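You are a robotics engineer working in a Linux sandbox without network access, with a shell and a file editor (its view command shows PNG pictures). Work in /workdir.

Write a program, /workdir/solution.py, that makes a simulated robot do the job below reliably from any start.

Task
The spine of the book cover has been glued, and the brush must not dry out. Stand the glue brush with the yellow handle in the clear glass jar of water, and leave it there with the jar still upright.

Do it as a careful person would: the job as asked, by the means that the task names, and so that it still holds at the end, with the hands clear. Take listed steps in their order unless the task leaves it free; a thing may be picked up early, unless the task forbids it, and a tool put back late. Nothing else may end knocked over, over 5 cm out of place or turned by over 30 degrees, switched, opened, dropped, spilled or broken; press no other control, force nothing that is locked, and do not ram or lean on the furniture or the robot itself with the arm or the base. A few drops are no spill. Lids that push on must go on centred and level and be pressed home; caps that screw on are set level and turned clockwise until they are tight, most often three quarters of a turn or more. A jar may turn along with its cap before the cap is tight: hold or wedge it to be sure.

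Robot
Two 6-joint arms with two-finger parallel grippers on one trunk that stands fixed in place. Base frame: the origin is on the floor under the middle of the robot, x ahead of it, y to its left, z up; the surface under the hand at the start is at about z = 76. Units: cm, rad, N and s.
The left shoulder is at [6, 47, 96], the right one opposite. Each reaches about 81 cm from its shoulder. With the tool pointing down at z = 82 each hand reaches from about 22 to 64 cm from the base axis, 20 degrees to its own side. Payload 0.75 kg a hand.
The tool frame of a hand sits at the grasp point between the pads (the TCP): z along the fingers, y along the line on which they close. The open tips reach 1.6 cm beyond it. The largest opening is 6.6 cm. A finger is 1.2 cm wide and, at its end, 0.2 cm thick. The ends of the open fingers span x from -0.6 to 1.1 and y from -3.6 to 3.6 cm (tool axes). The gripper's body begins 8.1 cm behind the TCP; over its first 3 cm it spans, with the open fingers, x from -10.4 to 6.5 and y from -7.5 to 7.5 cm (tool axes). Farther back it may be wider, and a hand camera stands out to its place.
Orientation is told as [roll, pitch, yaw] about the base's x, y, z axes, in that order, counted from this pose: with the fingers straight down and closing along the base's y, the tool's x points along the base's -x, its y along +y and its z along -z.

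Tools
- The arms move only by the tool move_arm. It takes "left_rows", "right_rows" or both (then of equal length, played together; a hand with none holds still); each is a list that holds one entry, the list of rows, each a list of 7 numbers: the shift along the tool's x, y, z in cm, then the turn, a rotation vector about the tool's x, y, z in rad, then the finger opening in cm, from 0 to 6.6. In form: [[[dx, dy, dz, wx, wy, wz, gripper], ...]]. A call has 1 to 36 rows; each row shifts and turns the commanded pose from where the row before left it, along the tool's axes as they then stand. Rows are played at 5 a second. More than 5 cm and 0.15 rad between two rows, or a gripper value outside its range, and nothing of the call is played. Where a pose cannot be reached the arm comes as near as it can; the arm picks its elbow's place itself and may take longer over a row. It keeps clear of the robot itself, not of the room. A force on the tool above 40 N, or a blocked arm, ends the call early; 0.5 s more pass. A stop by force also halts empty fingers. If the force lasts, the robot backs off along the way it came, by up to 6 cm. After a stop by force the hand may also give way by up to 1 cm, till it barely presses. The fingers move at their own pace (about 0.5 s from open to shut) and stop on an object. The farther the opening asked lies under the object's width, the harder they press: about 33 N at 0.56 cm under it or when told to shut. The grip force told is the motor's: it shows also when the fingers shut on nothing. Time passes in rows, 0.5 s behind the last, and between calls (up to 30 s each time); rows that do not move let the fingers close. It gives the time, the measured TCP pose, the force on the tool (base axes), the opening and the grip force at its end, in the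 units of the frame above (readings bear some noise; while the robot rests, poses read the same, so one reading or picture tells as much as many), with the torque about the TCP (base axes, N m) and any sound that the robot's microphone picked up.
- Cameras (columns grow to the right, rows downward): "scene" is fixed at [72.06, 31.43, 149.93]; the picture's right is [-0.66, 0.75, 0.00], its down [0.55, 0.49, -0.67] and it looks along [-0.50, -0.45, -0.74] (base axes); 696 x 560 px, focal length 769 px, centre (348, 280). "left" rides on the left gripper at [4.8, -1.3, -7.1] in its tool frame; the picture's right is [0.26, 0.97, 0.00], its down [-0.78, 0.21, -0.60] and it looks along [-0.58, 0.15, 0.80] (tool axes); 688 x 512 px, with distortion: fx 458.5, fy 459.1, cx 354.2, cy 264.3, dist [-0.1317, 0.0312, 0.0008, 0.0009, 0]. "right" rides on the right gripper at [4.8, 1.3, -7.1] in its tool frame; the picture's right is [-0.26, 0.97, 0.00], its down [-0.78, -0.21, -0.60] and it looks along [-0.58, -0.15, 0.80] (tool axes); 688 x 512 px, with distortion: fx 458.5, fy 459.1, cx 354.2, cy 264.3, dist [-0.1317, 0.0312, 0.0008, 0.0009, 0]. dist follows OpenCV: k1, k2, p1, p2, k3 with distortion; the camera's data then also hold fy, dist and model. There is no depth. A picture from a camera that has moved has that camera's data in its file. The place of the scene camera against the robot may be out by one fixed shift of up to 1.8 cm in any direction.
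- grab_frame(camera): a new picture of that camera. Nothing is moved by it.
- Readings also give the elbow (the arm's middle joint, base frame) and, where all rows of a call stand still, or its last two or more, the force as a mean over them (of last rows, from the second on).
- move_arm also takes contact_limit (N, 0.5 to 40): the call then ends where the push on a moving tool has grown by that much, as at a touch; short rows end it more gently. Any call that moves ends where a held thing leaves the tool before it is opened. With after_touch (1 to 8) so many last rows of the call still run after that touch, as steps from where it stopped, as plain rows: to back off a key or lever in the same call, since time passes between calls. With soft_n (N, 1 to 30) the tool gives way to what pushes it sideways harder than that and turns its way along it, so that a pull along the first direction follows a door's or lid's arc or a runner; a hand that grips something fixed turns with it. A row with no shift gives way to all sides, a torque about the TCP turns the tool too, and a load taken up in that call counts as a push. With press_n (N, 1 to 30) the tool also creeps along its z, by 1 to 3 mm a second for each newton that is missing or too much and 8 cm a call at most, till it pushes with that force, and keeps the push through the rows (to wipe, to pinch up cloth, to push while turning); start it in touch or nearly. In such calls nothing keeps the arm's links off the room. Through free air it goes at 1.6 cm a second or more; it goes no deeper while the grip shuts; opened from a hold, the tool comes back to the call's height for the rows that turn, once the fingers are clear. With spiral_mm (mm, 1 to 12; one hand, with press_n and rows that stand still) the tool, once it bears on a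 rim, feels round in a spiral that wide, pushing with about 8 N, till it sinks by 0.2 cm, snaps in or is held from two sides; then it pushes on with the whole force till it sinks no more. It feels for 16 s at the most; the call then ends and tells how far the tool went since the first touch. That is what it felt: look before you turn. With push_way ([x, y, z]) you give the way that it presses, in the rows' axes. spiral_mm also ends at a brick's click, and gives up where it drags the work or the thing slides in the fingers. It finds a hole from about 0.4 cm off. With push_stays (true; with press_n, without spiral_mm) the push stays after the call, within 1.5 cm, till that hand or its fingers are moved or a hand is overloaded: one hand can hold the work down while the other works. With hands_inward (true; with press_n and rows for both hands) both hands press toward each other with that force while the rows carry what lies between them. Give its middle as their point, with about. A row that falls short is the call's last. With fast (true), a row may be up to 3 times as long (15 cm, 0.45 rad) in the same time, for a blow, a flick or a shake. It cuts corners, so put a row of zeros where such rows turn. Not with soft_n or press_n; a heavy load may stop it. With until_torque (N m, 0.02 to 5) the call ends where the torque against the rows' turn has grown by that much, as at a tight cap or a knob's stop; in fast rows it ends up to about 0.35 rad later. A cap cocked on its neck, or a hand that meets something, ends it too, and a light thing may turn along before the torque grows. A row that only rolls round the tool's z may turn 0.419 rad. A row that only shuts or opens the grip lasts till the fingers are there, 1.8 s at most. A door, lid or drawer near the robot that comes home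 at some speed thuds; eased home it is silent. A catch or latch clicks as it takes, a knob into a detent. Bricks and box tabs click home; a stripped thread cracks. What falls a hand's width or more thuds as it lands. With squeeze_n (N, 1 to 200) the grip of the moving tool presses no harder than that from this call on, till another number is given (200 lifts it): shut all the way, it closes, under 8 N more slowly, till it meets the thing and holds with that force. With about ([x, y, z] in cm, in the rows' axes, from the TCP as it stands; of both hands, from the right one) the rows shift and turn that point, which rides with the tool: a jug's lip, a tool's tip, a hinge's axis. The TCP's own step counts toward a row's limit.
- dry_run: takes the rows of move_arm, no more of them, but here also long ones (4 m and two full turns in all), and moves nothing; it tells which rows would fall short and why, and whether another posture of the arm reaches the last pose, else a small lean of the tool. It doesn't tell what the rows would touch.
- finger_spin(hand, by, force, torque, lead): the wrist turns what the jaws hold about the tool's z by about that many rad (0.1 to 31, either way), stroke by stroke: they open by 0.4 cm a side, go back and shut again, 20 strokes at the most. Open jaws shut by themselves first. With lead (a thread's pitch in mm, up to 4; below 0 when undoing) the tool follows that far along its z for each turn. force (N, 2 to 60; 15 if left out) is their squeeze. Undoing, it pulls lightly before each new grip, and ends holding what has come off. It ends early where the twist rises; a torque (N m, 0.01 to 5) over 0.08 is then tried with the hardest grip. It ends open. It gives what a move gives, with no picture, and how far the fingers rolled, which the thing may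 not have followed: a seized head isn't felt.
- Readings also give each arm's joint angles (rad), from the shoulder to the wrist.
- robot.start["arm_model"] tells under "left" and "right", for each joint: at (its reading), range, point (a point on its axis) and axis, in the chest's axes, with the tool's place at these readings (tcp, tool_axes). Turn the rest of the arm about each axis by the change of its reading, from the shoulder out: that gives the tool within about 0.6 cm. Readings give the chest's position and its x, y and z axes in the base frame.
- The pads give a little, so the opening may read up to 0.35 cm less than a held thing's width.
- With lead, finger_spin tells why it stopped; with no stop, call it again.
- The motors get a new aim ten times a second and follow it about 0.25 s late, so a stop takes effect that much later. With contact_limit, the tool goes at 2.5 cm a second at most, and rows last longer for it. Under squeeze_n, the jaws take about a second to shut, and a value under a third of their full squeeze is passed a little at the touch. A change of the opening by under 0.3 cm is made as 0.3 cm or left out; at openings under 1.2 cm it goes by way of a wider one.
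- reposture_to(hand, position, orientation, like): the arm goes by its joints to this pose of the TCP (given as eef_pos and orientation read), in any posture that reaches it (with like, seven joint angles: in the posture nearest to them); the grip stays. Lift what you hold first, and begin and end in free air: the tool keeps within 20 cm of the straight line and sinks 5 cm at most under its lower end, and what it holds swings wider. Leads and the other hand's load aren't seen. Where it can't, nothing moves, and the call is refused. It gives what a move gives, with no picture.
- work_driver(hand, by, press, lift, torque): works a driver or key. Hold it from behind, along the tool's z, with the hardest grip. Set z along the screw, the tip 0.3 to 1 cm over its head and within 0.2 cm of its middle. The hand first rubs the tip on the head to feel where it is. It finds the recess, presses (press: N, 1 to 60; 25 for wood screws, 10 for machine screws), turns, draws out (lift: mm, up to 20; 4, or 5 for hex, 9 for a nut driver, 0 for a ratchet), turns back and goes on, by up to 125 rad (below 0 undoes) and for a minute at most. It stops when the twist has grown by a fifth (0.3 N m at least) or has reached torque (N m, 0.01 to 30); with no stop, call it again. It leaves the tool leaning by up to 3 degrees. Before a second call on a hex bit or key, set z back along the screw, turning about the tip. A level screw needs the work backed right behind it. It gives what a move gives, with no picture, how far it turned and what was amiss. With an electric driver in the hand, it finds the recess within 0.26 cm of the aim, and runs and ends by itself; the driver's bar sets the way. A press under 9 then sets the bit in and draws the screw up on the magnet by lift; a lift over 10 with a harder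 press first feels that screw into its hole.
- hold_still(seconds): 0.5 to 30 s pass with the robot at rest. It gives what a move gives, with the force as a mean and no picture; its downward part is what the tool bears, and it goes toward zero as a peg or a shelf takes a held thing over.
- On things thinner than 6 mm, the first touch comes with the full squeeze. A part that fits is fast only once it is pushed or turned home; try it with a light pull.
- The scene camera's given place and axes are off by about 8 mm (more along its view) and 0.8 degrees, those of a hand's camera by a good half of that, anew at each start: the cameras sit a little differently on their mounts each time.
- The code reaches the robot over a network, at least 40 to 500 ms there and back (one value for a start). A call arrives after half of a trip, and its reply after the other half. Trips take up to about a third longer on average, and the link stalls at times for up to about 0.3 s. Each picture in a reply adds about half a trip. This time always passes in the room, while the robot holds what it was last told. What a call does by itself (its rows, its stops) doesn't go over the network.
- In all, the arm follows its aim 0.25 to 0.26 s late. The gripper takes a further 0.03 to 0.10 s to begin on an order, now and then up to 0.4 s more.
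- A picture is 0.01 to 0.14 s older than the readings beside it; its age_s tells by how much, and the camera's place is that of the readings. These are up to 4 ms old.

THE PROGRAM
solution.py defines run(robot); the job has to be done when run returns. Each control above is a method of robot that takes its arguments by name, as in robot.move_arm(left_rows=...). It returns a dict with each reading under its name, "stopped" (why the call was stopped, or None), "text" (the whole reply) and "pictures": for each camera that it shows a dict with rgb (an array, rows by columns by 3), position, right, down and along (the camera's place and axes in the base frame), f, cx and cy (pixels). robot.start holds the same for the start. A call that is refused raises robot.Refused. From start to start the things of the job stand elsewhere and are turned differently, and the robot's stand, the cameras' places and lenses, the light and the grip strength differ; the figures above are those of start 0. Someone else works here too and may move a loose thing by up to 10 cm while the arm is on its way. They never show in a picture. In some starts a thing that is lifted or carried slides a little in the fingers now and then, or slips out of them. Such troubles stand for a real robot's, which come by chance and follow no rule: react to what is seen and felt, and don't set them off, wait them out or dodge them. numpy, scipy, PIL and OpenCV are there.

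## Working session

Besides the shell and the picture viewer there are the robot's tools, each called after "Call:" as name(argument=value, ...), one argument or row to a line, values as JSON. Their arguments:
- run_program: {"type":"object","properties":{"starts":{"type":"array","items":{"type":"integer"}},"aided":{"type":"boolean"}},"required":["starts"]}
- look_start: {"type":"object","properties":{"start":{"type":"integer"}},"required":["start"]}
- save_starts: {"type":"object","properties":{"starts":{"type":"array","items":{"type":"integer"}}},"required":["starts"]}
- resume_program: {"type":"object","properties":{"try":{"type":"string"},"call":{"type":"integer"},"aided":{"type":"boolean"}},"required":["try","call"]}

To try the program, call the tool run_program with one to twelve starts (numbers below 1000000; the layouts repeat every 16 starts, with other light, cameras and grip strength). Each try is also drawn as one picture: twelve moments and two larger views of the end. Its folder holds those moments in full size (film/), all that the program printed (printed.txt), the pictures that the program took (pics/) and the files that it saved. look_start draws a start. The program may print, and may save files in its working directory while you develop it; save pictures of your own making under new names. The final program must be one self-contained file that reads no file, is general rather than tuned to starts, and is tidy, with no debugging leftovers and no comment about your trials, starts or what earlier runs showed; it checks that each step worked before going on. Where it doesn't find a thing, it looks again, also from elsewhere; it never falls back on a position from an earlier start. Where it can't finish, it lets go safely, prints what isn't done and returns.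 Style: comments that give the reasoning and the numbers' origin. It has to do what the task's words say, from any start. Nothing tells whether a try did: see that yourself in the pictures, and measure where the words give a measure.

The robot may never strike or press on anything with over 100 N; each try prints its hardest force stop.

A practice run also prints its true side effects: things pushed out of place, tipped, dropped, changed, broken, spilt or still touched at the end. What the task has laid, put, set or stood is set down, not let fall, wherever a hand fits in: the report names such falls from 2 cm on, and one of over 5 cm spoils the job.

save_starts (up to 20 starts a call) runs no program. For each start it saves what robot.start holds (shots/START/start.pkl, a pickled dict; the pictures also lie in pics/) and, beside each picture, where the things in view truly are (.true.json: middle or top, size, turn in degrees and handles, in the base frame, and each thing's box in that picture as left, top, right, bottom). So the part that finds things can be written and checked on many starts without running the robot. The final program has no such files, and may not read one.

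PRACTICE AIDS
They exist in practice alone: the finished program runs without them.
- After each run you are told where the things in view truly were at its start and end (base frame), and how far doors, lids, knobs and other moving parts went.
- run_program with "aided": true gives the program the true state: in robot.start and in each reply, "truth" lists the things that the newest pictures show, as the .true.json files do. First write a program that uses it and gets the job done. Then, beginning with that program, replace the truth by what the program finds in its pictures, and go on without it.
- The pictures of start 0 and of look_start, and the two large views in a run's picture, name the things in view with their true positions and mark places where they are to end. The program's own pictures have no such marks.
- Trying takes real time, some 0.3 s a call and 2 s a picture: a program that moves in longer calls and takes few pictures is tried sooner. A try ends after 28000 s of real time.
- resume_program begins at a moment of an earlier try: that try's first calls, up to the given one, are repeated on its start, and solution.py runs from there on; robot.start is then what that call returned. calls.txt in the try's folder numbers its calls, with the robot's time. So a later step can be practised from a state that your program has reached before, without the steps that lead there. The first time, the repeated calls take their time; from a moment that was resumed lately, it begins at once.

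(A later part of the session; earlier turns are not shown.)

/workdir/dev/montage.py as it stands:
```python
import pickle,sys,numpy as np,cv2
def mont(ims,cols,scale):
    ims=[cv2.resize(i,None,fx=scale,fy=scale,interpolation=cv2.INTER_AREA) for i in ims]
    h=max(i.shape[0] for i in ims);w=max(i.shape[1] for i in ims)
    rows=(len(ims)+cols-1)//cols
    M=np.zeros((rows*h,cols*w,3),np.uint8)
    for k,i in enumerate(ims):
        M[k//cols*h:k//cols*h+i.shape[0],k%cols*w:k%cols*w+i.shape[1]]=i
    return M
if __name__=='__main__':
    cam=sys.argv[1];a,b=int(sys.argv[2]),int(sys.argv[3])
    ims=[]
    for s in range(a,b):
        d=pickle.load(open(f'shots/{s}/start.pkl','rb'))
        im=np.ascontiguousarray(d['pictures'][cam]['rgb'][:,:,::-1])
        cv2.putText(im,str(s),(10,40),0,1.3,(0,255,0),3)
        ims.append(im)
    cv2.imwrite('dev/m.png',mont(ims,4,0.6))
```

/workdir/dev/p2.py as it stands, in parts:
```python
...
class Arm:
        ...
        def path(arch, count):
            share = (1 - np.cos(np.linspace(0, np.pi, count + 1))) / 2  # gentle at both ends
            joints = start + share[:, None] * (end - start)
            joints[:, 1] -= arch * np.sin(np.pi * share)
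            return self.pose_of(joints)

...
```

View /workdir/runs/008_start0/film.png

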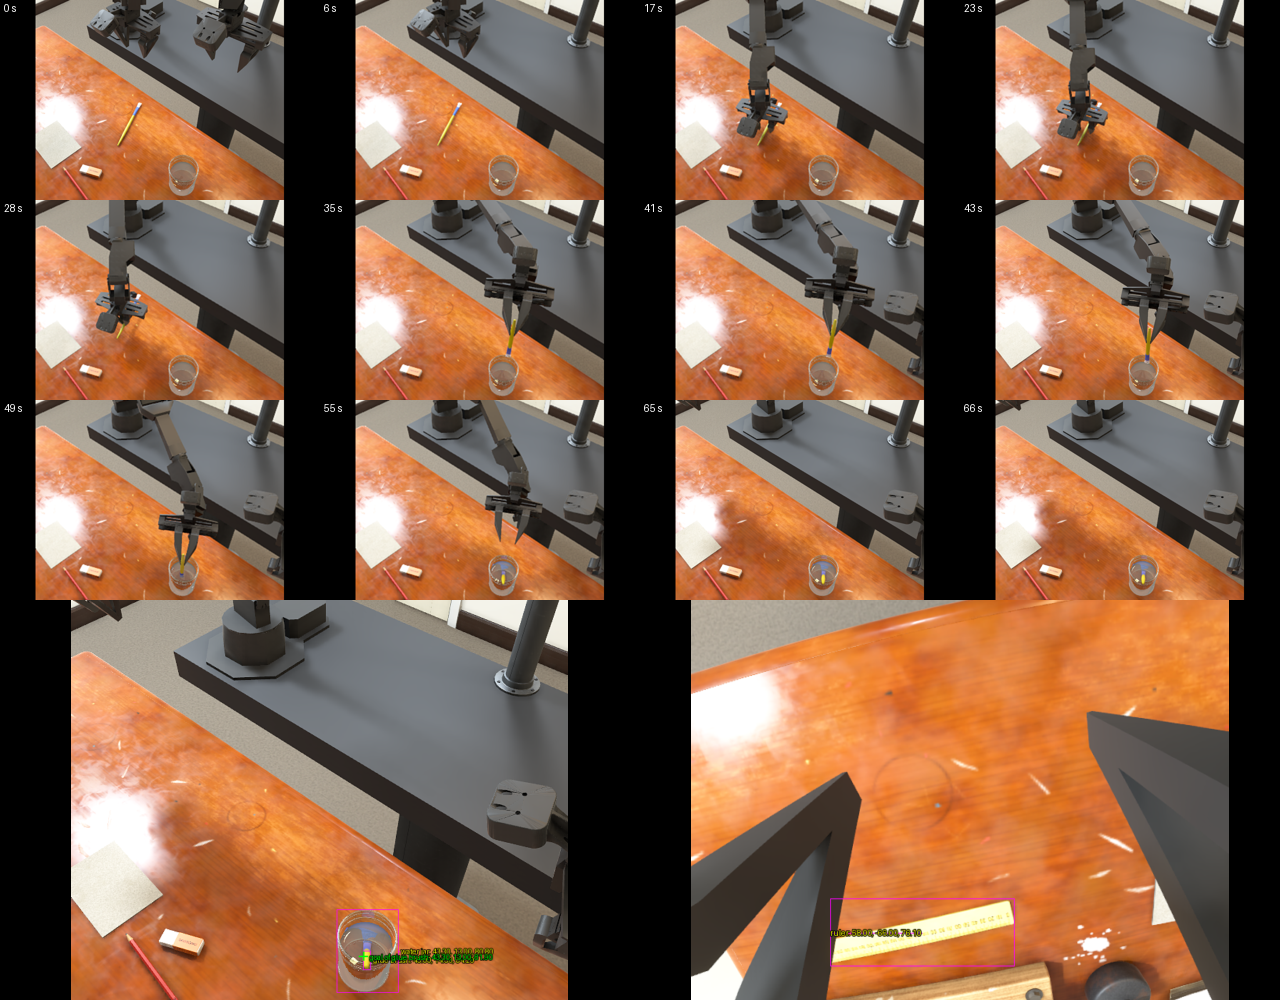

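```bash
cd /workdir; ls runs/008_start0/film runs/008_start0/pics/*.png | tr '\n' ' '; python3 - <<'E'
import cv2,glob,sys
sys.path.insert(0,'dev')
from montage import mont
f=cv2.imread('runs/008_start0/film.png')[890:1000,325:570]
a=cv2.resize(f,None,fx=2.8,fy=2.8,interpolation=cv2.INTER_CUBIC)
L=sorted(glob.glob('runs/008_start0/pics/*left.png'))
cv2.imwrite('dev/m.png',mont([a]+[cv2.imread(x) for x in L[-2:]],3,.8))
E
```

```text
runs/008_start0/pics/000_left.png runs/008_start0/pics/000_right.png runs/008_start0/pics/000_scene.png runs/008_start0/pics/004_right.png runs/008_start0/pics/006_right.png runs/008_start0/pics/009_right.png runs/008_start0/pics/011_right.png runs/008_start0/pics/023_right.png runs/008_start0/pics/031_scene.png runs/008_start0/pics/033_left.png runs/008_start0/pics/037_scene.png runs/008_start0/pics/038_left.png runs/008_start0/pics/050_scene.png runs/008_start0/pics/051_left.png  runs/008_start0/film: 00_0s.png 01_6s.png 02_17s.png 03_23s.png 04_28s.png 05_35s.png 06_41s.png 07_43s.png 08_49s.png 09_55s.png 10_65s.png 11_66s.png 
```

View /workdir/dev/m.png

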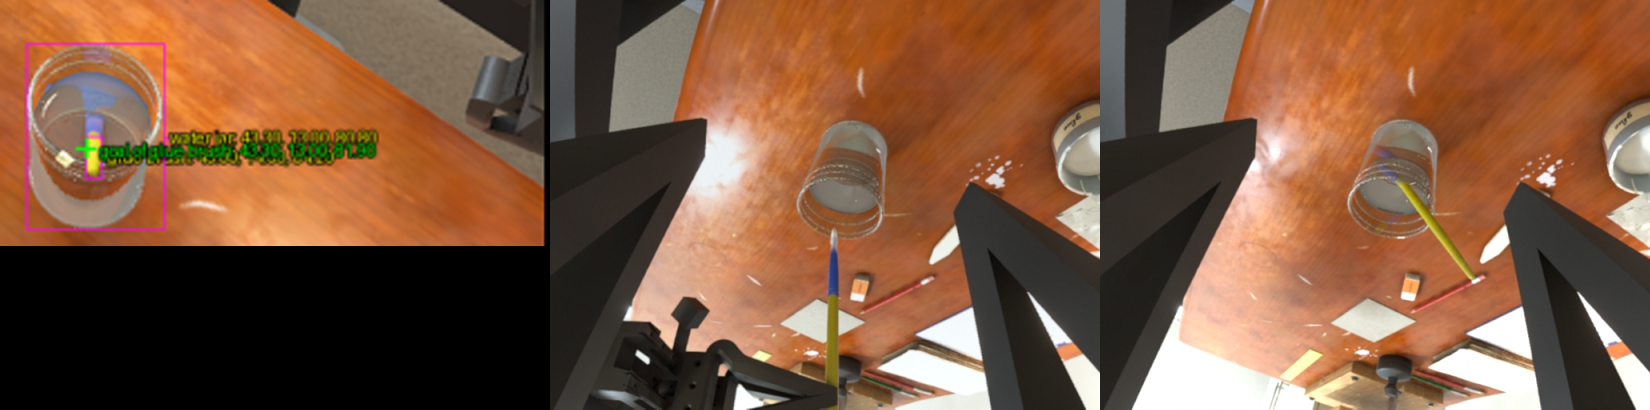

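Call:
run_program(
  starts=[1,2,6,7,8,9,11,15],
  aided=true,
)

```text
start 1: the program ran to its end; ended at 103 s after 56 calls; force stops 0; side effects: none; picture: runs/009_start1/film.png
truly, at the start (base frame, cm): glue brush middle [30.3, -6.2, 76.4], turned -27.0 degrees; water jar middle [44.0, 9.5, 80.8], turned -46.0 degrees; eraser middle [53.0, -9.0, 76.6], turned -65.0 degrees; grey board middle [54.5, -25.5, 76.1], turned -4.0 degrees; pencil middle [58.5, -7.5, 76.4], turned -96.0 degrees; glue pot middle [55.5, 28.5, 78.3], turned -90.0 degrees; bone folder middle [55.4, 10.2, 76.3], turned -78.0 degrees
truly, at the end (base frame, cm): glue brush middle [42.9, 7.8, 84.2], turned 53.0 degrees; water jar middle [44.0, 9.5, 80.8], turned -46.0 degrees; eraser middle [53.0, -9.0, 76.6], turned -65.0 degrees; cotton rag middle [54.6, 57.4, 77.0], its own corners [[58.4, 61.8, 76.1], [63.7, 55.5, 76.1], [48.1, 49.3, 76.1], [50.7, 60.1, 76.5]], 64% lying open; sponge middle [56.5, 43.0, 77.5]; pencil middle [58.5, -7.5, 76.4], turned -96.0 degrees; bone folder middle [55.4, 10.2, 76.3], turned -78.0 degrees; grey board middle [54.5, -25.5, 76.1], turned -4.0 degrees; glue pot middle [55.5, 28.5, 78.3], turned -90.0 degrees
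truly, parts that move: front board turns from 90 (shut) to 0 (open) degrees: 0 at the start, 0 to 0 on the way, 0 at the end; cover spine turns from 90 (shut) to 0 (open) degrees: -0 at the start, -0 to -0 on the way, -0 at the end
Done: the brush stands in the upright jar.

start 2: the program ran to its end; ended at 68 s after 38 calls; force stops 0; side effects: none; picture: runs/009_start2/film.png
truly, at the start (base frame, cm): glue brush middle [29.6, -10.0, 76.4], turned 10.0 degrees; water jar middle [40.3, 6.3, 80.8], turned 122.0 degrees; eraser middle [53.0, -19.0, 76.6], turned -65.0 degrees; pencil middle [58.5, -17.5, 76.4], turned -96.0 degrees; bone folder middle [55.4, 0.2, 76.3], turned -78.0 degrees; grey board middle [54.5, -35.5, 76.1], turned -4.0 degrees; glue pot middle [55.5, 18.5, 78.3], turned -90.0 degrees
truly, at the end (base frame, cm): glue brush middle [40.1, 8.4, 84.1], turned -85.0 degrees; water jar middle [40.3, 6.3, 80.8], turned 122.0 degrees; grey board middle [54.5, -35.5, 76.1], turned -4.0 degrees; ruler middle [53.0, -76.0, 76.1], turned -88.0 degrees; glue pot middle [55.5, 18.5, 78.3], turned -90.0 degrees; iron weight middle [67.8, -48.8, 79.9], turned -90.0 degrees; bone folder middle [55.4, 0.2, 76.3], turned -78.0 degrees
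truly, parts that move: front board turns from 90 (shut) to 0 (open) degrees: 0 at the start, 0 to 0 on the way, 0 at the end; cover spine turns from 90 (shut) to 0 (open) degrees: -0 at the start, -0 to -0 on the way, -0 at the end
Done: the brush stands in the upright jar.

start 6: the program ran to its end; ended at 73 s after 45 calls; force stops 0; side effects: none; picture: runs/009_start6/film.png
truly, at the start (base frame, cm): glue brush middle [40.0, -15.7, 76.4], turned 138.0 degrees; water jar middle [47.6, 13.4, 80.8], turned -105.0 degrees; eraser middle [58.0, -14.0, 76.6], turned -65.0 degrees; glue pot middle [60.5, 23.5, 78.3], turned -90.0 degrees; bone folder middle [60.4, 5.2, 76.3], turned -78.0 degrees; pencil middle [63.5, -12.5, 76.4], turned -96.0 degrees; grey board middle [59.5, -30.5, 76.1], turned -4.0 degrees
truly, at the end (base frame, cm): glue brush middle [48.1, 15.4, 84.2], turned -101.0 degrees; water jar middle [47.6, 13.4, 80.8], turned -105.0 degrees; ruler middle [58.0, -71.0, 76.1], turned -88.0 degrees; grey board middle [59.5, -30.5, 76.1], turned -4.0 degrees
truly, parts that move: cover spine turns from 90 (shut) to 0 (open) degrees: -0 at the start, -0 to -0 on the way, -0 at the end; front board turns from 90 (shut) to 0 (open) degrees: 0 at the start, 0 to 0 on the way, 0 at the end
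Done: the brush stands in the upright jar.

start 7: the program ran to its end; ended at 89 s after 55 calls; force stops 0; side effects: none; picture: runs/009_start7/film.png
truly, at the start (base frame, cm): glue brush middle [40.0, -1.2, 76.4], turned -55.0 degrees; water jar middle [42.1, 13.5, 80.8], turned -169.0 degrees; eraser middle [58.0, -4.0, 76.6], turned -65.0 degrees; grey board middle [59.5, -20.5, 76.1], turned -4.0 degrees; pencil middle [63.5, -2.5, 76.4], turned -96.0 degrees
truly, at the end (base frame, cm): glue brush middle [40.2, 12.7, 84.2], turned 27.0 degrees; water jar middle [42.1, 13.5, 80.8], turned -169.0 degrees; eraser middle [58.0, -4.0, 76.6], turned -65.0 degrees; pencil middle [63.5, -2.5, 76.4], turned -96.0 degrees; grey board middle [59.5, -20.5, 76.1], turned -4.0 degrees; bone folder middle [60.4, 15.2, 76.3], turned -78.0 degrees; sponge middle [61.5, 48.0, 77.5]; cotton rag middle [59.6, 62.4, 77.0], its own corners [[63.4, 66.8, 76.1], [68.7, 60.5, 76.1], [53.1, 54.3, 76.1], [55.7, 65.1, 76.5]], 64% lying open; glue pot middle [60.5, 33.5, 78.3], turned -90.0 degrees
truly, parts that move: cover spine turns from 90 (shut) to 0 (open) degrees: -0 at the start, -0 to -0 on the way, -0 at the end; front board turns from 90 (shut) to 0 (open) degrees: 0 at the start, 0 to 0 on the way, 0 at the end
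Setback: the brush has moved.
Done: the brush stands in the upright jar.

start 8: the program ran to its end; ended at 78 s after 54 calls; force stops 0; side effects: glue brush is still touched; picture: runs/009_start8/film.png
truly, at the start (base frame, cm): glue brush middle [40.4, -39.4, 76.4], turned 155.0 degrees; water jar middle [35.5, -3.4, 80.8], turned -42.0 degrees; eraser middle [53.0, -39.0, 76.6], turned -65.0 degrees; grey board middle [54.5, -55.5, 76.1], turned -4.0 degrees; pencil middle [58.5, -37.5, 76.4], turned -96.0 degrees; cotton rag middle [54.6, 27.4, 77.0], its own corners [[58.4, 31.8, 76.1], [63.7, 25.4, 76.1], [48.1, 19.3, 76.1], [50.7, 30.1, 76.5]], 64% lying open; bone folder middle [55.4, -19.8, 76.3], turned -78.0 degrees
truly, at the end (base frame, cm): glue brush middle [37.7, -5.4, 98.5], turned 142.0 degrees; water jar middle [35.5, -3.4, 80.8], turned -42.0 degrees; glue pot middle [55.5, -1.5, 78.3], turned -90.0 degrees; bone folder middle [55.4, -19.8, 76.3], turned -78.0 degrees; sponge middle [56.5, 13.0, 77.5]; foil sheet middle [67.4, -3.6, 76.1], its own corners [[62.6, 4.0, 76.1], [62.3, -11.0, 76.0], [72.3, -11.1, 76.0], [72.6, 3.8, 76.1]], 100% lying open
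truly, parts that move: cover spine turns from 90 (shut) to 0 (open) degrees: -0 at the start, -0 to -0 on the way, -0 at the end; third signature turns from 0 (shut) to 175 (open) degrees: -0 at the start, -0 to -0 on the way, -0 at the end; fifth signature turns from 0 (shut) to 175 (open) degrees: -0 at the start, -0 to -0 on the way, -0 at the end; fourth signature turns from 0 (shut) to 175 (open) degrees: -0 at the start, -0 to -0 on the way, -0 at the end; second signature turns from 0 (shut) to 175 (open) degrees: -0 at the start, -0 to -0 on the way, -0 at the end; front board turns from 90 (shut) to 0 (open) degrees: 0 at the start, 0 to 0 on the way, 0 at the end
Setback: the left arm was held up: out of reach.
Setback: the left arm was held up: out of reach.
Setback: the left arm was held up: out of reach.
Setback: the left arm was held up: out of reach.
Setback: the left arm was held up: out of reach.
Setback: the left arm was held up: out of reach.
Setback: the left arm was held up: out of reach.
Setback: the left arm was held up: out of reach.
Setback: the left arm was held up: out of reach.
Setback: the left arm was held up: out of reach.
Not done: the brush does not stand in the jar.

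start 9: the program ran to its end; ended at 56 s after 35 calls; force stops 0; side effects: none; picture: runs/009_start9/film.png
truly, at the start (base frame, cm): glue brush middle [48.5, -7.5, 76.4], turned -77.0 degrees; water jar middle [48.8, 17.1, 80.8], turned -141.0 degrees; eraser middle [58.0, -4.0, 76.6], turned -65.0 degrees; bone folder middle [60.5, 15.2, 76.3], turned -78.0 degrees; grey board middle [59.5, -20.5, 76.1], turned -4.0 degrees; pencil middle [63.5, -2.5, 76.4], turned -96.0 degrees; glue pot middle [60.5, 33.5, 78.3], turned -90.0 degrees
truly, at the end (base frame, cm): glue brush middle [49.7, 19.0, 84.2], turned -119.0 degrees; water jar middle [48.8, 17.1, 80.8], turned -141.0 degrees; sponge middle [61.5, 48.0, 77.5]; cotton rag middle [59.6, 62.4, 77.0], its own corners [[63.4, 66.8, 76.1], [68.7, 60.4, 76.1], [53.1, 54.3, 76.1], [55.7, 65.1, 76.5]], 64% lying open; glue pot middle [60.5, 33.5, 78.3], turned -90.0 degrees
truly, parts that move: cover spine turns from 90 (shut) to 0 (open) degrees: -0 at the start, -0 to -0 on the way, -0 at the end; front board turns from 90 (shut) to 0 (open) degrees: 0 at the start, 0 to 0 on the way, 0 at the end; third signature turns from 0 (shut) to 175 (open) degrees: -0 at the start, -0 to -0 on the way, -0 at the end; fifth signature turns from 0 (shut) to 175 (open) degrees: -0 at the start, -0 to -0 on the way, -0 at the end; second signature turns from 0 (shut) to 175 (open) degrees: -0 at the start, -0 to -0 on the way, -0 at the end
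Done: the brush stands in the upright jar.

start 11: the program ran to its end; ended at 213 s after 122 calls; force stops 0; side effects: none; picture: runs/009_start11/film.png
truly, at the start (base frame, cm): glue brush middle [35.0, -4.5, 76.4], turned 122.0 degrees; water jar middle [50.7, 39.0, 80.8], turned -111.0 degrees; eraser middle [63.0, 1.0, 76.6], turned -65.0 degrees
truly, at the end (base frame, cm): glue brush middle [35.0, -4.5, 76.4], turned 122.0 degrees; water jar middle [50.7, 39.0, 80.8], turned -111.0 degrees; eraser middle [63.0, 1.0, 76.6], turned -65.0 degrees; grey board middle [64.5, -15.5, 76.1], turned -4.0 degrees; pencil middle [68.5, 2.5, 76.4], turned -96.0 degrees; ruler middle [63.0, -56.0, 76.1], turned -88.0 degrees; bone folder middle [65.4, 20.2, 76.3], turned -78.0 degrees
Setback: the brush cannot be taken as planned.
Setback: the brush cannot be taken as planned.
Setback: the brush cannot be taken as planned.
Setback: the brush cannot be taken as planned.
Setback: the brush cannot be taken as planned.
Setback: the brush cannot be taken as planned.
Setback: the brush cannot be taken as planned.
Setback: the brush cannot be taken as planned.
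Setback: the brush cannot be taken as planned.
Setback: the brush cannot be taken as planned.
Not done: the brush does not stand in the jar.

start 15: the program ran to its end; ended at 100 s after 71 calls; force stops 0; side effects: none; picture: runs/009_start15/film.png
truly, at the start (base frame, cm): glue brush middle [36.5, 2.2, 76.4], turned 166.0 degrees; water jar middle [35.7, 18.6, 80.8], turned -146.0 degrees; eraser middle [53.0, -9.0, 76.6], turned -65.0 degrees; bone folder middle [55.5, 10.2, 76.3], turned -78.0 degrees; glue pot middle [55.5, 28.5, 78.3], turned -90.0 degrees; pencil middle [58.5, -7.5, 76.4], turned -96.0 degrees; sponge middle [56.5, 43.0, 77.5]; grey board middle [54.5, -25.5, 76.1], turned -4.0 degrees
truly, at the end (base frame, cm): glue brush middle [36.8, 20.3, 84.2], turned -127.0 degrees; water jar middle [35.7, 18.6, 80.8], turned -146.0 degrees; cotton rag middle [54.6, 57.4, 77.0], its own corners [[58.4, 61.8, 76.1], [63.7, 55.4, 76.1], [48.1, 49.3, 76.1], [50.7, 60.1, 76.5]], 64% lying open; sponge middle [56.5, 43.0, 77.5]; glue pot middle [55.5, 28.5, 78.3], turned -90.0 degrees
truly, parts that move: cover spine turns from 90 (shut) to 0 (open) degrees: -0 at the start, -0 to -0 on the way, -0 at the end; front board turns from 90 (shut) to 0 (open) degrees: 0 at the start, 0 to 0 on the way, 0 at the end
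Setback: the fingers did not close on the handle.
Done: the brush stands in the upright jar.
```

```bash
cd /workdir; echo ==8; grep -v 'camera_side\|see_' runs/009_start8/dbg.txt | grep -B3 -A3 -m1 'reach' | cut -c1-330; echo ==11; grep -v 'camera_side\|pic ' runs/009_start11/dbg.txt | head -26 | cut -c1-150; echo ==15; grep -v 'camera_side' runs/009_start15/dbg.txt | grep -B26 -A2 -m1 'Setback' | cut -c1-150; echo ==1; grep -v 'camera_side\|pic \| n2 ' runs/009_start1/dbg.txt | tail -n +14| cut -c1-170
```

```text
==8
  33 pic left B[37.3, -5.2, 98.7] y142.0 t70 z[89.8, 107.6] J[35.5, -3.4, 80.8] t0
  34 t54.4 l n16 [0.84, 2.02, 108.01] lag [-0.02  0.23 -0.67] F [6.1, 16.9, -8.9] w 6.6   B[37.3, -5.2, 98.6] y142.0 t70 z[89.7, 107.5] J[35.5, -3.4, 80.8] t0
  35 pic left B[37.3, -5.2, 98.6] y142.0 t70 z[89.7, 107.5] J[35.5, -3.4, 80.8] t0
  36 t57.3 l n21 [15.58, 2.1, 107.37] lag [-27.92 -15.66  -0.4 ] F [-5.9, 16.4, -6.7] w 6.58  ['left hand out of reach, approached as far as the arm can:row 9 (row 9: the arm would meet the other arm; short by 2.6 cm and 0.105 rad)'] B[37.5, -5.3, 98.6] y142.0 t70 z[89.7, 107.5] J[35.5, -3.4, 80.8] t0
>>> Setback: the left arm was held up: out of reach.
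  37 t58.6 l n3 [15.58, 2.1, 107.36] lag [ 0.    0.   -0.01] F [-5.5, 20.5, -10.7] w 6.59   B[37.5, -5.4, 98.6] y142.0 t70 z[89.7, 107.5] J[35.5, -3.4, 80.8] t0
lay_down c[ 40.73 -39.67  76.56] tip[ 32.34 -35.67  76.56] yaw155 el0
==11
__init__ None
see_jar [49.29 38.35 77.7 ] 0.71
see_jar None
see_jar [49.9  39.12 75.98] 0.82
survey jar[49.59 38.73 76.  ] c[32.3  -4.41 76.4 ] tip[27.28  3.42 76.4 ] yaw123 el0
pick_up left side1 tilt-10 sw0 grip13.0 merit 0.63 stand [ 0.62 30.   20.  ]
  1 t7.1 r n25 [33.66, -52.11, 102.87] lag [ 0.13 -0.11 -0.77] F [15.5, -2.3, 4.7] w 6.6   B[35.0, -4.5, 76.4] y122.0 t0 z[76.0, 76.8] J[50.7, 39.0, 8
  2 t10.9 l n16 [29.94, -0.37, 91.86] lag [0.07 0.24 0.28] F [-2.9, 7.2, 3.2] w 3.6   B[35.0, -4.5, 76.4] y122.0 t0 z[76.0, 76.8] J[50.7, 39.0, 80.8] 
fit_lying c[35.11 -4.86 76.39] tip[29.72  2.71 76.39] yaw125 el0 misfit 0.4 marks [6.0, 18.6]
  4 t13.4 l n9 [37.03, -7.82, 85.16] lag [-0.04  0.13 -0.13] F [-11.3, 20.8, 1.4] w 3.6   B[35.0, -4.5, 76.4] y122.0 t0 z[76.0, 76.8] J[50.7, 39.0, 80
fit_lying c[34.49 -5.42 76.52] tip[29.1   2.16 76.52] yaw125 el0 misfit 0.9 marks [18.6]
>>> Setback: the brush cannot be taken as planned.
  6 t14.8 l n3 [37.11, -7.96, 85.25] lag [ 0.04 -0.01 -0.04] F [-8.7, 14.2, 0.4] w 3.6   B[35.0, -4.5, 76.4] y122.0 t0 z[76.0, 76.8] J[50.7, 39.0, 80.
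  7 t16.0 l n3 [35.9, -5.66, 87.95] lag [-0.01  0.16 -2.55] F [17.3, -31.7, 0.3] w 3.6   B[35.0, -4.5, 76.4] y122.0 t0 z[76.0, 76.8] J[50.7, 39.0, 80.
  8 t17.2 r n3 [33.58, -52.14, 102.86] lag [ 0.05 -0.14 -0.78] F [7.9, -1.2, 0.7] w 6.6   B[35.0, -4.5, 76.4] y122.0 t0 z[76.0, 76.8] J[50.7, 39.0, 80
  9 t20.0 l n11 [32.01, 13.62, 102.2] lag [ 0.29 -0.35 -1.24] F [13.8, -15.0, 2.9] w 6.6   B[35.0, -4.5, 76.4] y122.0 t0 z[76.0, 76.8] J[50.7, 39.0, 8
  10 t24.0 r n17 [31.3, -14.58, 103.99] lag [-0.23 -0.58  0.35] F [-10.9, -12.5, -6.1] w 6.6   B[35.0, -4.5, 76.4] y122.0 t0 z[76.0, 76.8] J[50.7, 39.
see_jar [49.27 38.36 77.69] 0.69
see_jar None
see_jar None
survey jar[49.27 38.36 76.  ] c[32.3 -4.4 76.4] tip[27.29  3.44 76.4 ] yaw123 el0
pick_up left side1 tilt-10 sw0 grip13.0 merit 0.63 stand [ 0.62 30.   20.  ]
  14 t29.9 r n17 [33.88, -52.17, 102.97] lag [ 0.35 -0.17 -0.67] F [14.0, -1.3, 2.1] w 6.6   B[35.0, -4.5, 76.4] y122.0 t0 z[76.0, 76.8] J[50.7, 39.0,
  15 t32.9 l n12 [29.9, -0.3, 91.6] lag [0.03 0.3  0.02] F [-6.5, 17.3, -0.5] w 3.6   B[35.0, -4.5, 76.4] y122.0 t0 z[76.0, 76.8] J[50.7, 39.0, 80.8] 
fit_lying c[35.13 -4.82 76.39] tip[29.74  2.76 76.39] yaw125 el0 misfit 0.4 marks [6.0, 18.6]
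  17 t35.3 l n8 [37.06, -7.88, 85.55] lag [-0.06  0.09 -0.01] F [-12.1, 21.6, -1.2] w 3.6   B[35.0, -4.5, 76.4] y122.0 t0 z[76.0, 76.8] J[50.7, 39.0, 
==15
see_jar [36.17 17.98 78.06] 0.75
see_jar None
see_jar [36.12 20.46 75.57] 0.53
survey jar[36.14 19.22 76.  ] c[36.82  3.74 76.4 ] tip[27.77  5.89 76.4 ] yaw167 el0
pick_up left side1 tilt0 sw0 grip13.0 merit 1.00 stand [ 1.  0. 20.]
  1 t6.7 r n23 [34.01, -51.98, 103.0] lag [ 0.3  -0.22 -0.6 ] F [13.0, -2.4, 2.1] w 6.6   B[36.5, 2.2, 76.4] y166.0 t0 z[76.0, 76.8] J[35.7, 18.6, 80.
  2 t10.0 l n14 [33.14, 5.1, 91.69] lag [0.12 0.46 0.09] F [-10.3, 18.8, -1.4] w 3.6   B[36.5, 2.2, 76.4] y166.0 t0 z[76.0, 76.8] J[35.7, 18.6, 80.8] 
  3 pic left B[36.5, 2.2, 76.4] y166.0 t0 z[76.0, 76.8] J[35.7, 18.6, 80.8] t0
fit_lying c[36.91  1.85 76.4 ] tip[28.12  4.89 76.4 ] yaw161 el0 misfit 0.2 marks [6.0]
  4 t12.1 l n7 [40.18, 0.2, 85.46] lag [-0.11  0.01 -0.05] F [-21.7, 28.9, -2.8] w 3.6   B[36.5, 2.2, 76.4] y166.0 t0 z[76.0, 76.8] J[35.7, 18.6, 80.8
  5 pic left B[36.5, 2.2, 76.4] y166.0 t0 z[76.0, 76.8] J[35.7, 18.6, 80.8] t0
fit_lying c[36.95  2.75 76.49] tip[28.13  5.69 76.49] yaw162 el0 misfit 1.2 marks [18.6]
  6 t13.4 l n3 [40.63, 1.6, 81.27] lag [ 0.06  0.03 -0.47] F [10.5, -15.2, 1.5] w 3.6   B[36.5, 2.2, 76.4] y166.0 t0 z[76.0, 76.8] J[35.7, 18.6, 80.8]
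  7 pic left B[36.5, 2.2, 76.4] y166.0 t0 z[76.0, 76.8] J[35.7, 18.6, 80.8] t0
fit_lying c[36.17  2.48 76.98] tip[27.35  5.4  76.98] yaw162 el0 misfit 2.1 marks [18.6]
  8 t14.5 l n2 [39.84, 1.5, 79.55] lag [ 0.22  0.21 -0.7 ] F [12.4, -15.0, 1.5] w 3.6   B[36.5, 2.2, 76.4] y166.0 t0 z[76.0, 76.8] J[35.7, 18.6, 80.8]
  9 pic left B[36.5, 2.2, 76.4] y166.0 t0 z[76.0, 76.8] J[35.7, 18.6, 80.8] t0
fit_lying c[36.51  2.25 76.6 ] tip[27.67  5.14 76.6 ] yaw162 el0 misfit 3.1 marks [18.6]
  10 t15.6 l n2 [39.86, 1.46, 79.51] lag [ 0.24  0.17 -0.49] F [8.3, -9.7, 1.2] w 3.6   B[36.5, 2.2, 76.4] y166.0 t0 z[76.0, 76.8] J[35.7, 18.6, 80.8]
  11 t16.6 l n2 [39.76, 1.44, 79.37] lag [ 0.14  0.15 -0.38] F [1.3, -1.4, 2.9] w 3.6   B[36.5, 2.2, 76.4] y166.0 t0 z[76.0, 76.8] J[35.7, 18.6, 80.8]
  12 t17.5 l n2 [39.77, 1.42, 79.36] lag [ 0.15  0.13 -0.14] F [-2.7, 3.6, 2.8] w 3.6   B[36.5, 2.2, 76.4] y166.0 t0 z[76.0, 76.8] J[35.7, 18.6, 80.8]
  13 t18.5 l n2 [39.78, 1.4, 79.35] lag [0.16 0.11 0.1 ] F [-8.0, 11.0, 3.4] w 3.6   B[36.5, 2.2, 76.4] y166.0 t0 z[76.0, 76.8] J[35.7, 18.6, 80.8] t0
  14 t19.2 l n1 [39.78, 1.4, 79.35] lag [ 0.16  0.11 -0.53] F [3.7, -4.4, 0.1] w 3.6   B[36.5, 2.2, 76.4] y166.0 t0 z[76.0, 76.8] J[35.7, 18.6, 80.8] 
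  15 pic left B[36.5, 2.2, 76.4] y166.0 t0 z[76.0, 76.8] J[35.7, 18.6, 80.8] t0
fit_lying c[36.81  2.1  76.34] tip[27.97  4.99 76.34] yaw162 el0 misfit 3.6 marks [18.6]
  16 t21.1 l n5 [39.71, 1.47, 79.36] lag [ 0.09  0.18 -0.52] F [-6.5, 9.3, -1.4] w 0.0   B[36.5, 2.2, 76.4] y166.0 t0 z[76.0, 76.8] J[35.7, 18.6, 80.8
>>> Setback: the fingers did not close on the handle.
  17 t22.5 l n3 [39.7, 1.48, 79.37] lag [ 0.08  0.19 -0.51] F [-0.3, -1.0, -0.2] w 3.6   B[36.5, 2.2, 76.4] y166.0 t0 z[76.0, 76.8] J[35.7, 18.6, 80.8
  18 t24.3 l n6 [39.56, 1.71, 87.94] lag [-0.14  0.23 -2.56] F [-2.9, 3.8, -9.3] w 3.6   B[36.5, 2.2, 76.4] y166.0 t0 z[76.0, 76.8] J[35.7, 18.6, 80.8
==1
  9 t21.8 l n3 [28.09, -4.36, 80.48] lag [ 0.27 -0.11  0.57] F [2.0, -4.9, 5.4] w 3.6   B[30.3, -6.2, 76.4] y-27.0 t0 z[76.0, 76.8] J[44.0, 9.5, 80.8] t0
fit_lying c[31.28 -5.83 76.16] tip[ 39.58 -10.02  76.16] yaw-27 el0 misfit 1.7 marks [18.6]
  25 t41.0 l n1 [28.03, -4.36, 77.3] lag [ 0.21 -0.11  0.26] F [-5.9, 14.4, 1.5] w 3.61   B[30.3, -6.2, 76.4] y-27.0 t0 z[76.0, 76.8] J[44.0, 9.5, 80.8] t0
fit_lying c[31.23 -5.81 76.17] tip[ 39.53 -10.02  76.17] yaw-27 el0 misfit 2.0 marks []
  27 t44.0 l n5 [28.02, -4.36, 77.35] lag [ 0.2  -0.11  0.31] F [-7.0, 18.7, 2.3] w 0.71   B[30.4, -6.1, 76.4] y-26.0 t1 z[76.0, 76.8] J[44.0, 9.5, 80.8] t0
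  28 t46.1 l n6 [27.7, -3.69, 79.81] lag [-0.12  0.56 -2.23] F [-0.4, 0.2, -8.7] w 0.71   B[30.0, -5.3, 78.8] y-26.0 t2 z[78.1, 79.4] J[44.0, 9.5, 80.8] t0
  29 t47.9 l n5 [27.78, -4.17, 88.8] lag [-0.04  0.08 -2.24] F [0.2, -0.8, -8.5] w 0.71   B[30.1, -5.8, 87.8] y-27.0 t2 z[87.1, 88.4] J[44.0, 9.5, 80.8] t0
  30 t49.4 r n3 [33.73, -52.22, 103.19] lag [ 0.   -0.04 -0.38] F [2.2, -0.3, -0.3] w 6.59   B[30.1, -5.8, 87.9] y-27.0 t2 z[87.3, 88.6] J[44.0, 9.5, 80.8] t0
  31 t54.2 l n20 [43.99, 9.05, 103.18] lag [-0.1  -0.27  0.25] F [-17.3, 8.6, -0.9] w 0.71   B[44.5, 9.0, 101.2] y40.0 t72 z[92.2, 110.2] J[44.0, 9.5, 80.8] t0
see_jar None
  33 t59.9 r n21 [40.47, -5.07, 102.84] lag [ 0.13 -0.32  0.33] F [-15.0, -17.3, -6.2] w 6.59   B[44.5, 9.1, 101.2] y40.0 t72 z[92.2, 110.2] J[44.0, 9.5, 80.8] t0
see_jar [43.84  8.82 75.63] 0.77
see_held [6.0, 2.2]
  35 t63.2 r n8 [31.26, 2.83, 101.51] lag [ 0.19 -0.05 -1.  ] F [0.8, 1.4, -1.7] w 6.59   B[44.5, 9.1, 101.2] y41.0 t72 z[92.2, 110.2] J[44.0, 9.5, 80.8] t0
see_jar [44.02  9.3  76.37] 0.46
see_held [6.0, 2.2]
  37 t65.0 l n1 [44.05, 9.11, 103.12] lag [-0.04 -0.21  0.19] F [-9.6, 3.8, 0.1] w 0.71   B[44.5, 9.1, 101.2] y41.0 t72 z[92.1, 110.2] J[44.0, 9.5, 80.8] t0
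  38 t67.0 l n6 [41.73, 7.1, 97.17] lag [ 0.25 -0.17 -1.23] F [21.5, -10.1, -4.1] w 0.71   B[42.2, 7.1, 95.1] y56.0 t71 z[86.2, 104.1] J[44.0, 9.5, 80.8] t0
see_jar None
see_jar [44.01  9.33 76.35] 0.42
see_held [6.0, 2.2]
  41 t71.2 r n9 [36.84, -9.53, 98.31] lag [ 0.18  0.02 -0.91] F [12.4, 12.7, 1.1] w 6.59   B[42.2, 7.1, 95.2] y56.0 t71 z[86.2, 104.1] J[44.0, 9.5, 80.8] t0
see_jar None
  43 t75.7 r n15 [23.54, 9.05, 99.44] lag [ 0.19 -0.06  0.22] F [-4.8, -26.9, -8.1] w 6.59   B[42.2, 7.1, 95.2] y56.0 t71 z[86.3, 104.2] J[44.0, 9.5, 80.8] t0
see_jar [44.55  9.84 76.64] 0.48
see_held [6.0, 2.2]
  45 t77.5 l n1 [41.66, 7.09, 97.26] lag [ 0.18 -0.18 -1.14] F [11.8, -5.5, -1.7] w 0.71   B[42.2, 7.1, 95.2] y56.0 t71 z[86.3, 104.2] J[44.0, 9.5, 80.8] t0
stand_in_jar [230.  20.]
  46 t79.0 l n3 [41.37, 7.05, 95.7] lag [ 0.14 -0.12 -1.04] F [17.1, -9.1, -1.4] w 0.71   B[42.1, 6.9, 93.7] y49.0 t69 z[84.8, 102.5] J[44.0, 9.5, 80.8] t0
  47 t81.7 l n9 [42.23, 8.06, 90.48] lag [-0.1  -0.32  0.73] F [2.8, -1.4, 4.5] w 0.71   B[43.1, 7.9, 88.3] y45.0 t69 z[79.5, 97.1] J[44.0, 9.5, 80.8] t0
  48 t84.6 l n10 [42.38, 8.31, 87.28] lag [-0.2  -0.26  0.36] F [-15.7, 6.9, 4.8] w 0.71   B[43.2, 8.2, 85.1] y52.0 t68 z[76.3, 93.9] J[44.0, 9.5, 80.8] t0
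  49 t86.7 l n5 [42.5, 8.29, 87.21] lag [-0.08 -0.28  0.29] F [-17.1, 7.6, 3.4] w 3.63   B[42.9, 7.8, 84.2] y53.0 t57 z[76.2, 92.1] J[44.0, 9.5, 80.8] t0
  50 t89.1 l n8 [45.97, 12.48, 90.82] lag [-0.23 -0.41 -1.16] F [-8.6, 2.6, -3.7] w 3.63   B[42.9, 7.8, 84.2] y53.0 t57 z[76.2, 92.1] J[44.0, 9.5, 80.8] t0
  51 t91.3 l n6 [48.86, 15.48, 102.24] lag [ 0.25 -0.29 -1.1 ] F [-10.8, 2.5, -6.1] w 3.63   B[42.9, 7.8, 84.2] y53.0 t57 z[76.2, 92.1] J[44.0, 9.5, 80.8] t0
  52 t97.6 l n27 [33.9, 51.64, 102.88] lag [ 0.2  -0.28 -0.57] F [14.3, 2.7, 2.5] w 6.59   B[42.9, 7.8, 84.2] y53.0 t57 z[76.2, 92.1] J[44.0, 9.5, 80.8] t0
see_jar None
see_jar [44.5   9.93 76.72] 0.43
see_standing True
  55 t102.1 r n11 [32.39, -4.12, 101.24] lag [ 0.12  0.17 -1.27] F [11.7, 17.8, 3.9] w 6.59   B[42.9, 7.8, 84.2] y53.0 t57 z[76.2, 92.1] J[44.0, 9.5, 80.8] t0
see_jar [43.93  9.25 76.01] 0.63
see_standing True
>>> Done: the brush stands in the upright jar.
```

```bash
cd /workdir; grep -A2 ' pic left\| pic scene' runs/009_start8/dbg.txt | grep 'pic\|see_' | cut -c1-40 | tr '\n' ';'; grep -h ERR runs/009*/dbg.txt | sed 's/.*misfit/misfit/'; python3 - <<'E'
import cv2,glob,sys
sys.path.insert(0,'dev')
from montage import mont
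a=sorted(glob.glob('runs/009_start8/pics/*left.png'))[-3:]+sorted(glob.glob('runs/009_start8/pics/*scene.png'))[-1:]+sorted(glob.glob('runs/009_start1/pics/*right.png'))[1:6]
a.pop(6);print(a)
cv2.imwrite('dev/m.png',mont([cv2.imread(x) for x in a],4,.6))
E
```

```text
  3 pic scene B[40.4, -39.4, 76.4] y155.;  4 pic left B[40.4, -39.4, 76.4] y155.0;  5 pic right B[40.4, -39.4, 76.4] y155.;see_jar [35.89 -3.94 78.53] 0.72;  31 pic scene B[37.4, -5.3, 98.7] y143.;see_jar [35.94 -3.91 78.57] 0.68;see_held None;  33 pic left B[37.3, -5.2, 98.7] y142.0;see_jar [35.67 -2.78 76.9 ] 0.55;see_held None;  35 pic left B[37.3, -5.2, 98.6] y142.0;see_jar [33.88 -0.59 75.12] 0.66;see_held [6.0, 2.2];misfit 0.20 side1 tilt2 sw-2 grip11.4 ERR[ 0.08 -0.11 -0.41]
misfit 0.18 side1 tilt3 sw-2 grip11.4 ERR[-0.1   0.07 -0.3 ]
misfit 0.29 side1 tilt10 sw2 grip14.2 ERR[-0.14 -0.27 -0.17]
misfit 0.25 side1 tilt10 sw3 grip14.0 ERR[-0.23 -0.27 -0.06]
misfit 0.36 side1 tilt-2 sw-1 grip16.4 ERR[-0.37 -0.04 -0.27]
misfit 0.35 side1 tilt19 sw2 grip12.1 ERR[ 0.31 -0.03 -0.38]
misfit 0.32 side1 tilt19 sw2 grip12.1 ERR[-0.02  0.11 -0.24]
misfit 0.25 side-1 tilt16 sw1 grip13.7 ERR[ 0.13 -0.14 -0.24]
misfit 1.38 side-1 tilt31 sw3 grip14.2 ERR[-0.1  -0.28 -0.28]
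misfit 0.42 side-1 tilt31 sw2 grip14.3 ERR[-0.08 -0.32 -0.11]
['runs/009_start8/pics/005_left.png', 'runs/009_start8/pics/040_left.png', 'runs/009_start8/pics/043_left.png', 'runs/009_start8/pics/038_scene.png', 'runs/009_start1/pics/044_right.png', 'runs/009_start1/pics/046_right.png', 'runs/009_start1/pics/053_right.png', 'runs/009_start1/pics/056_right.png']
```

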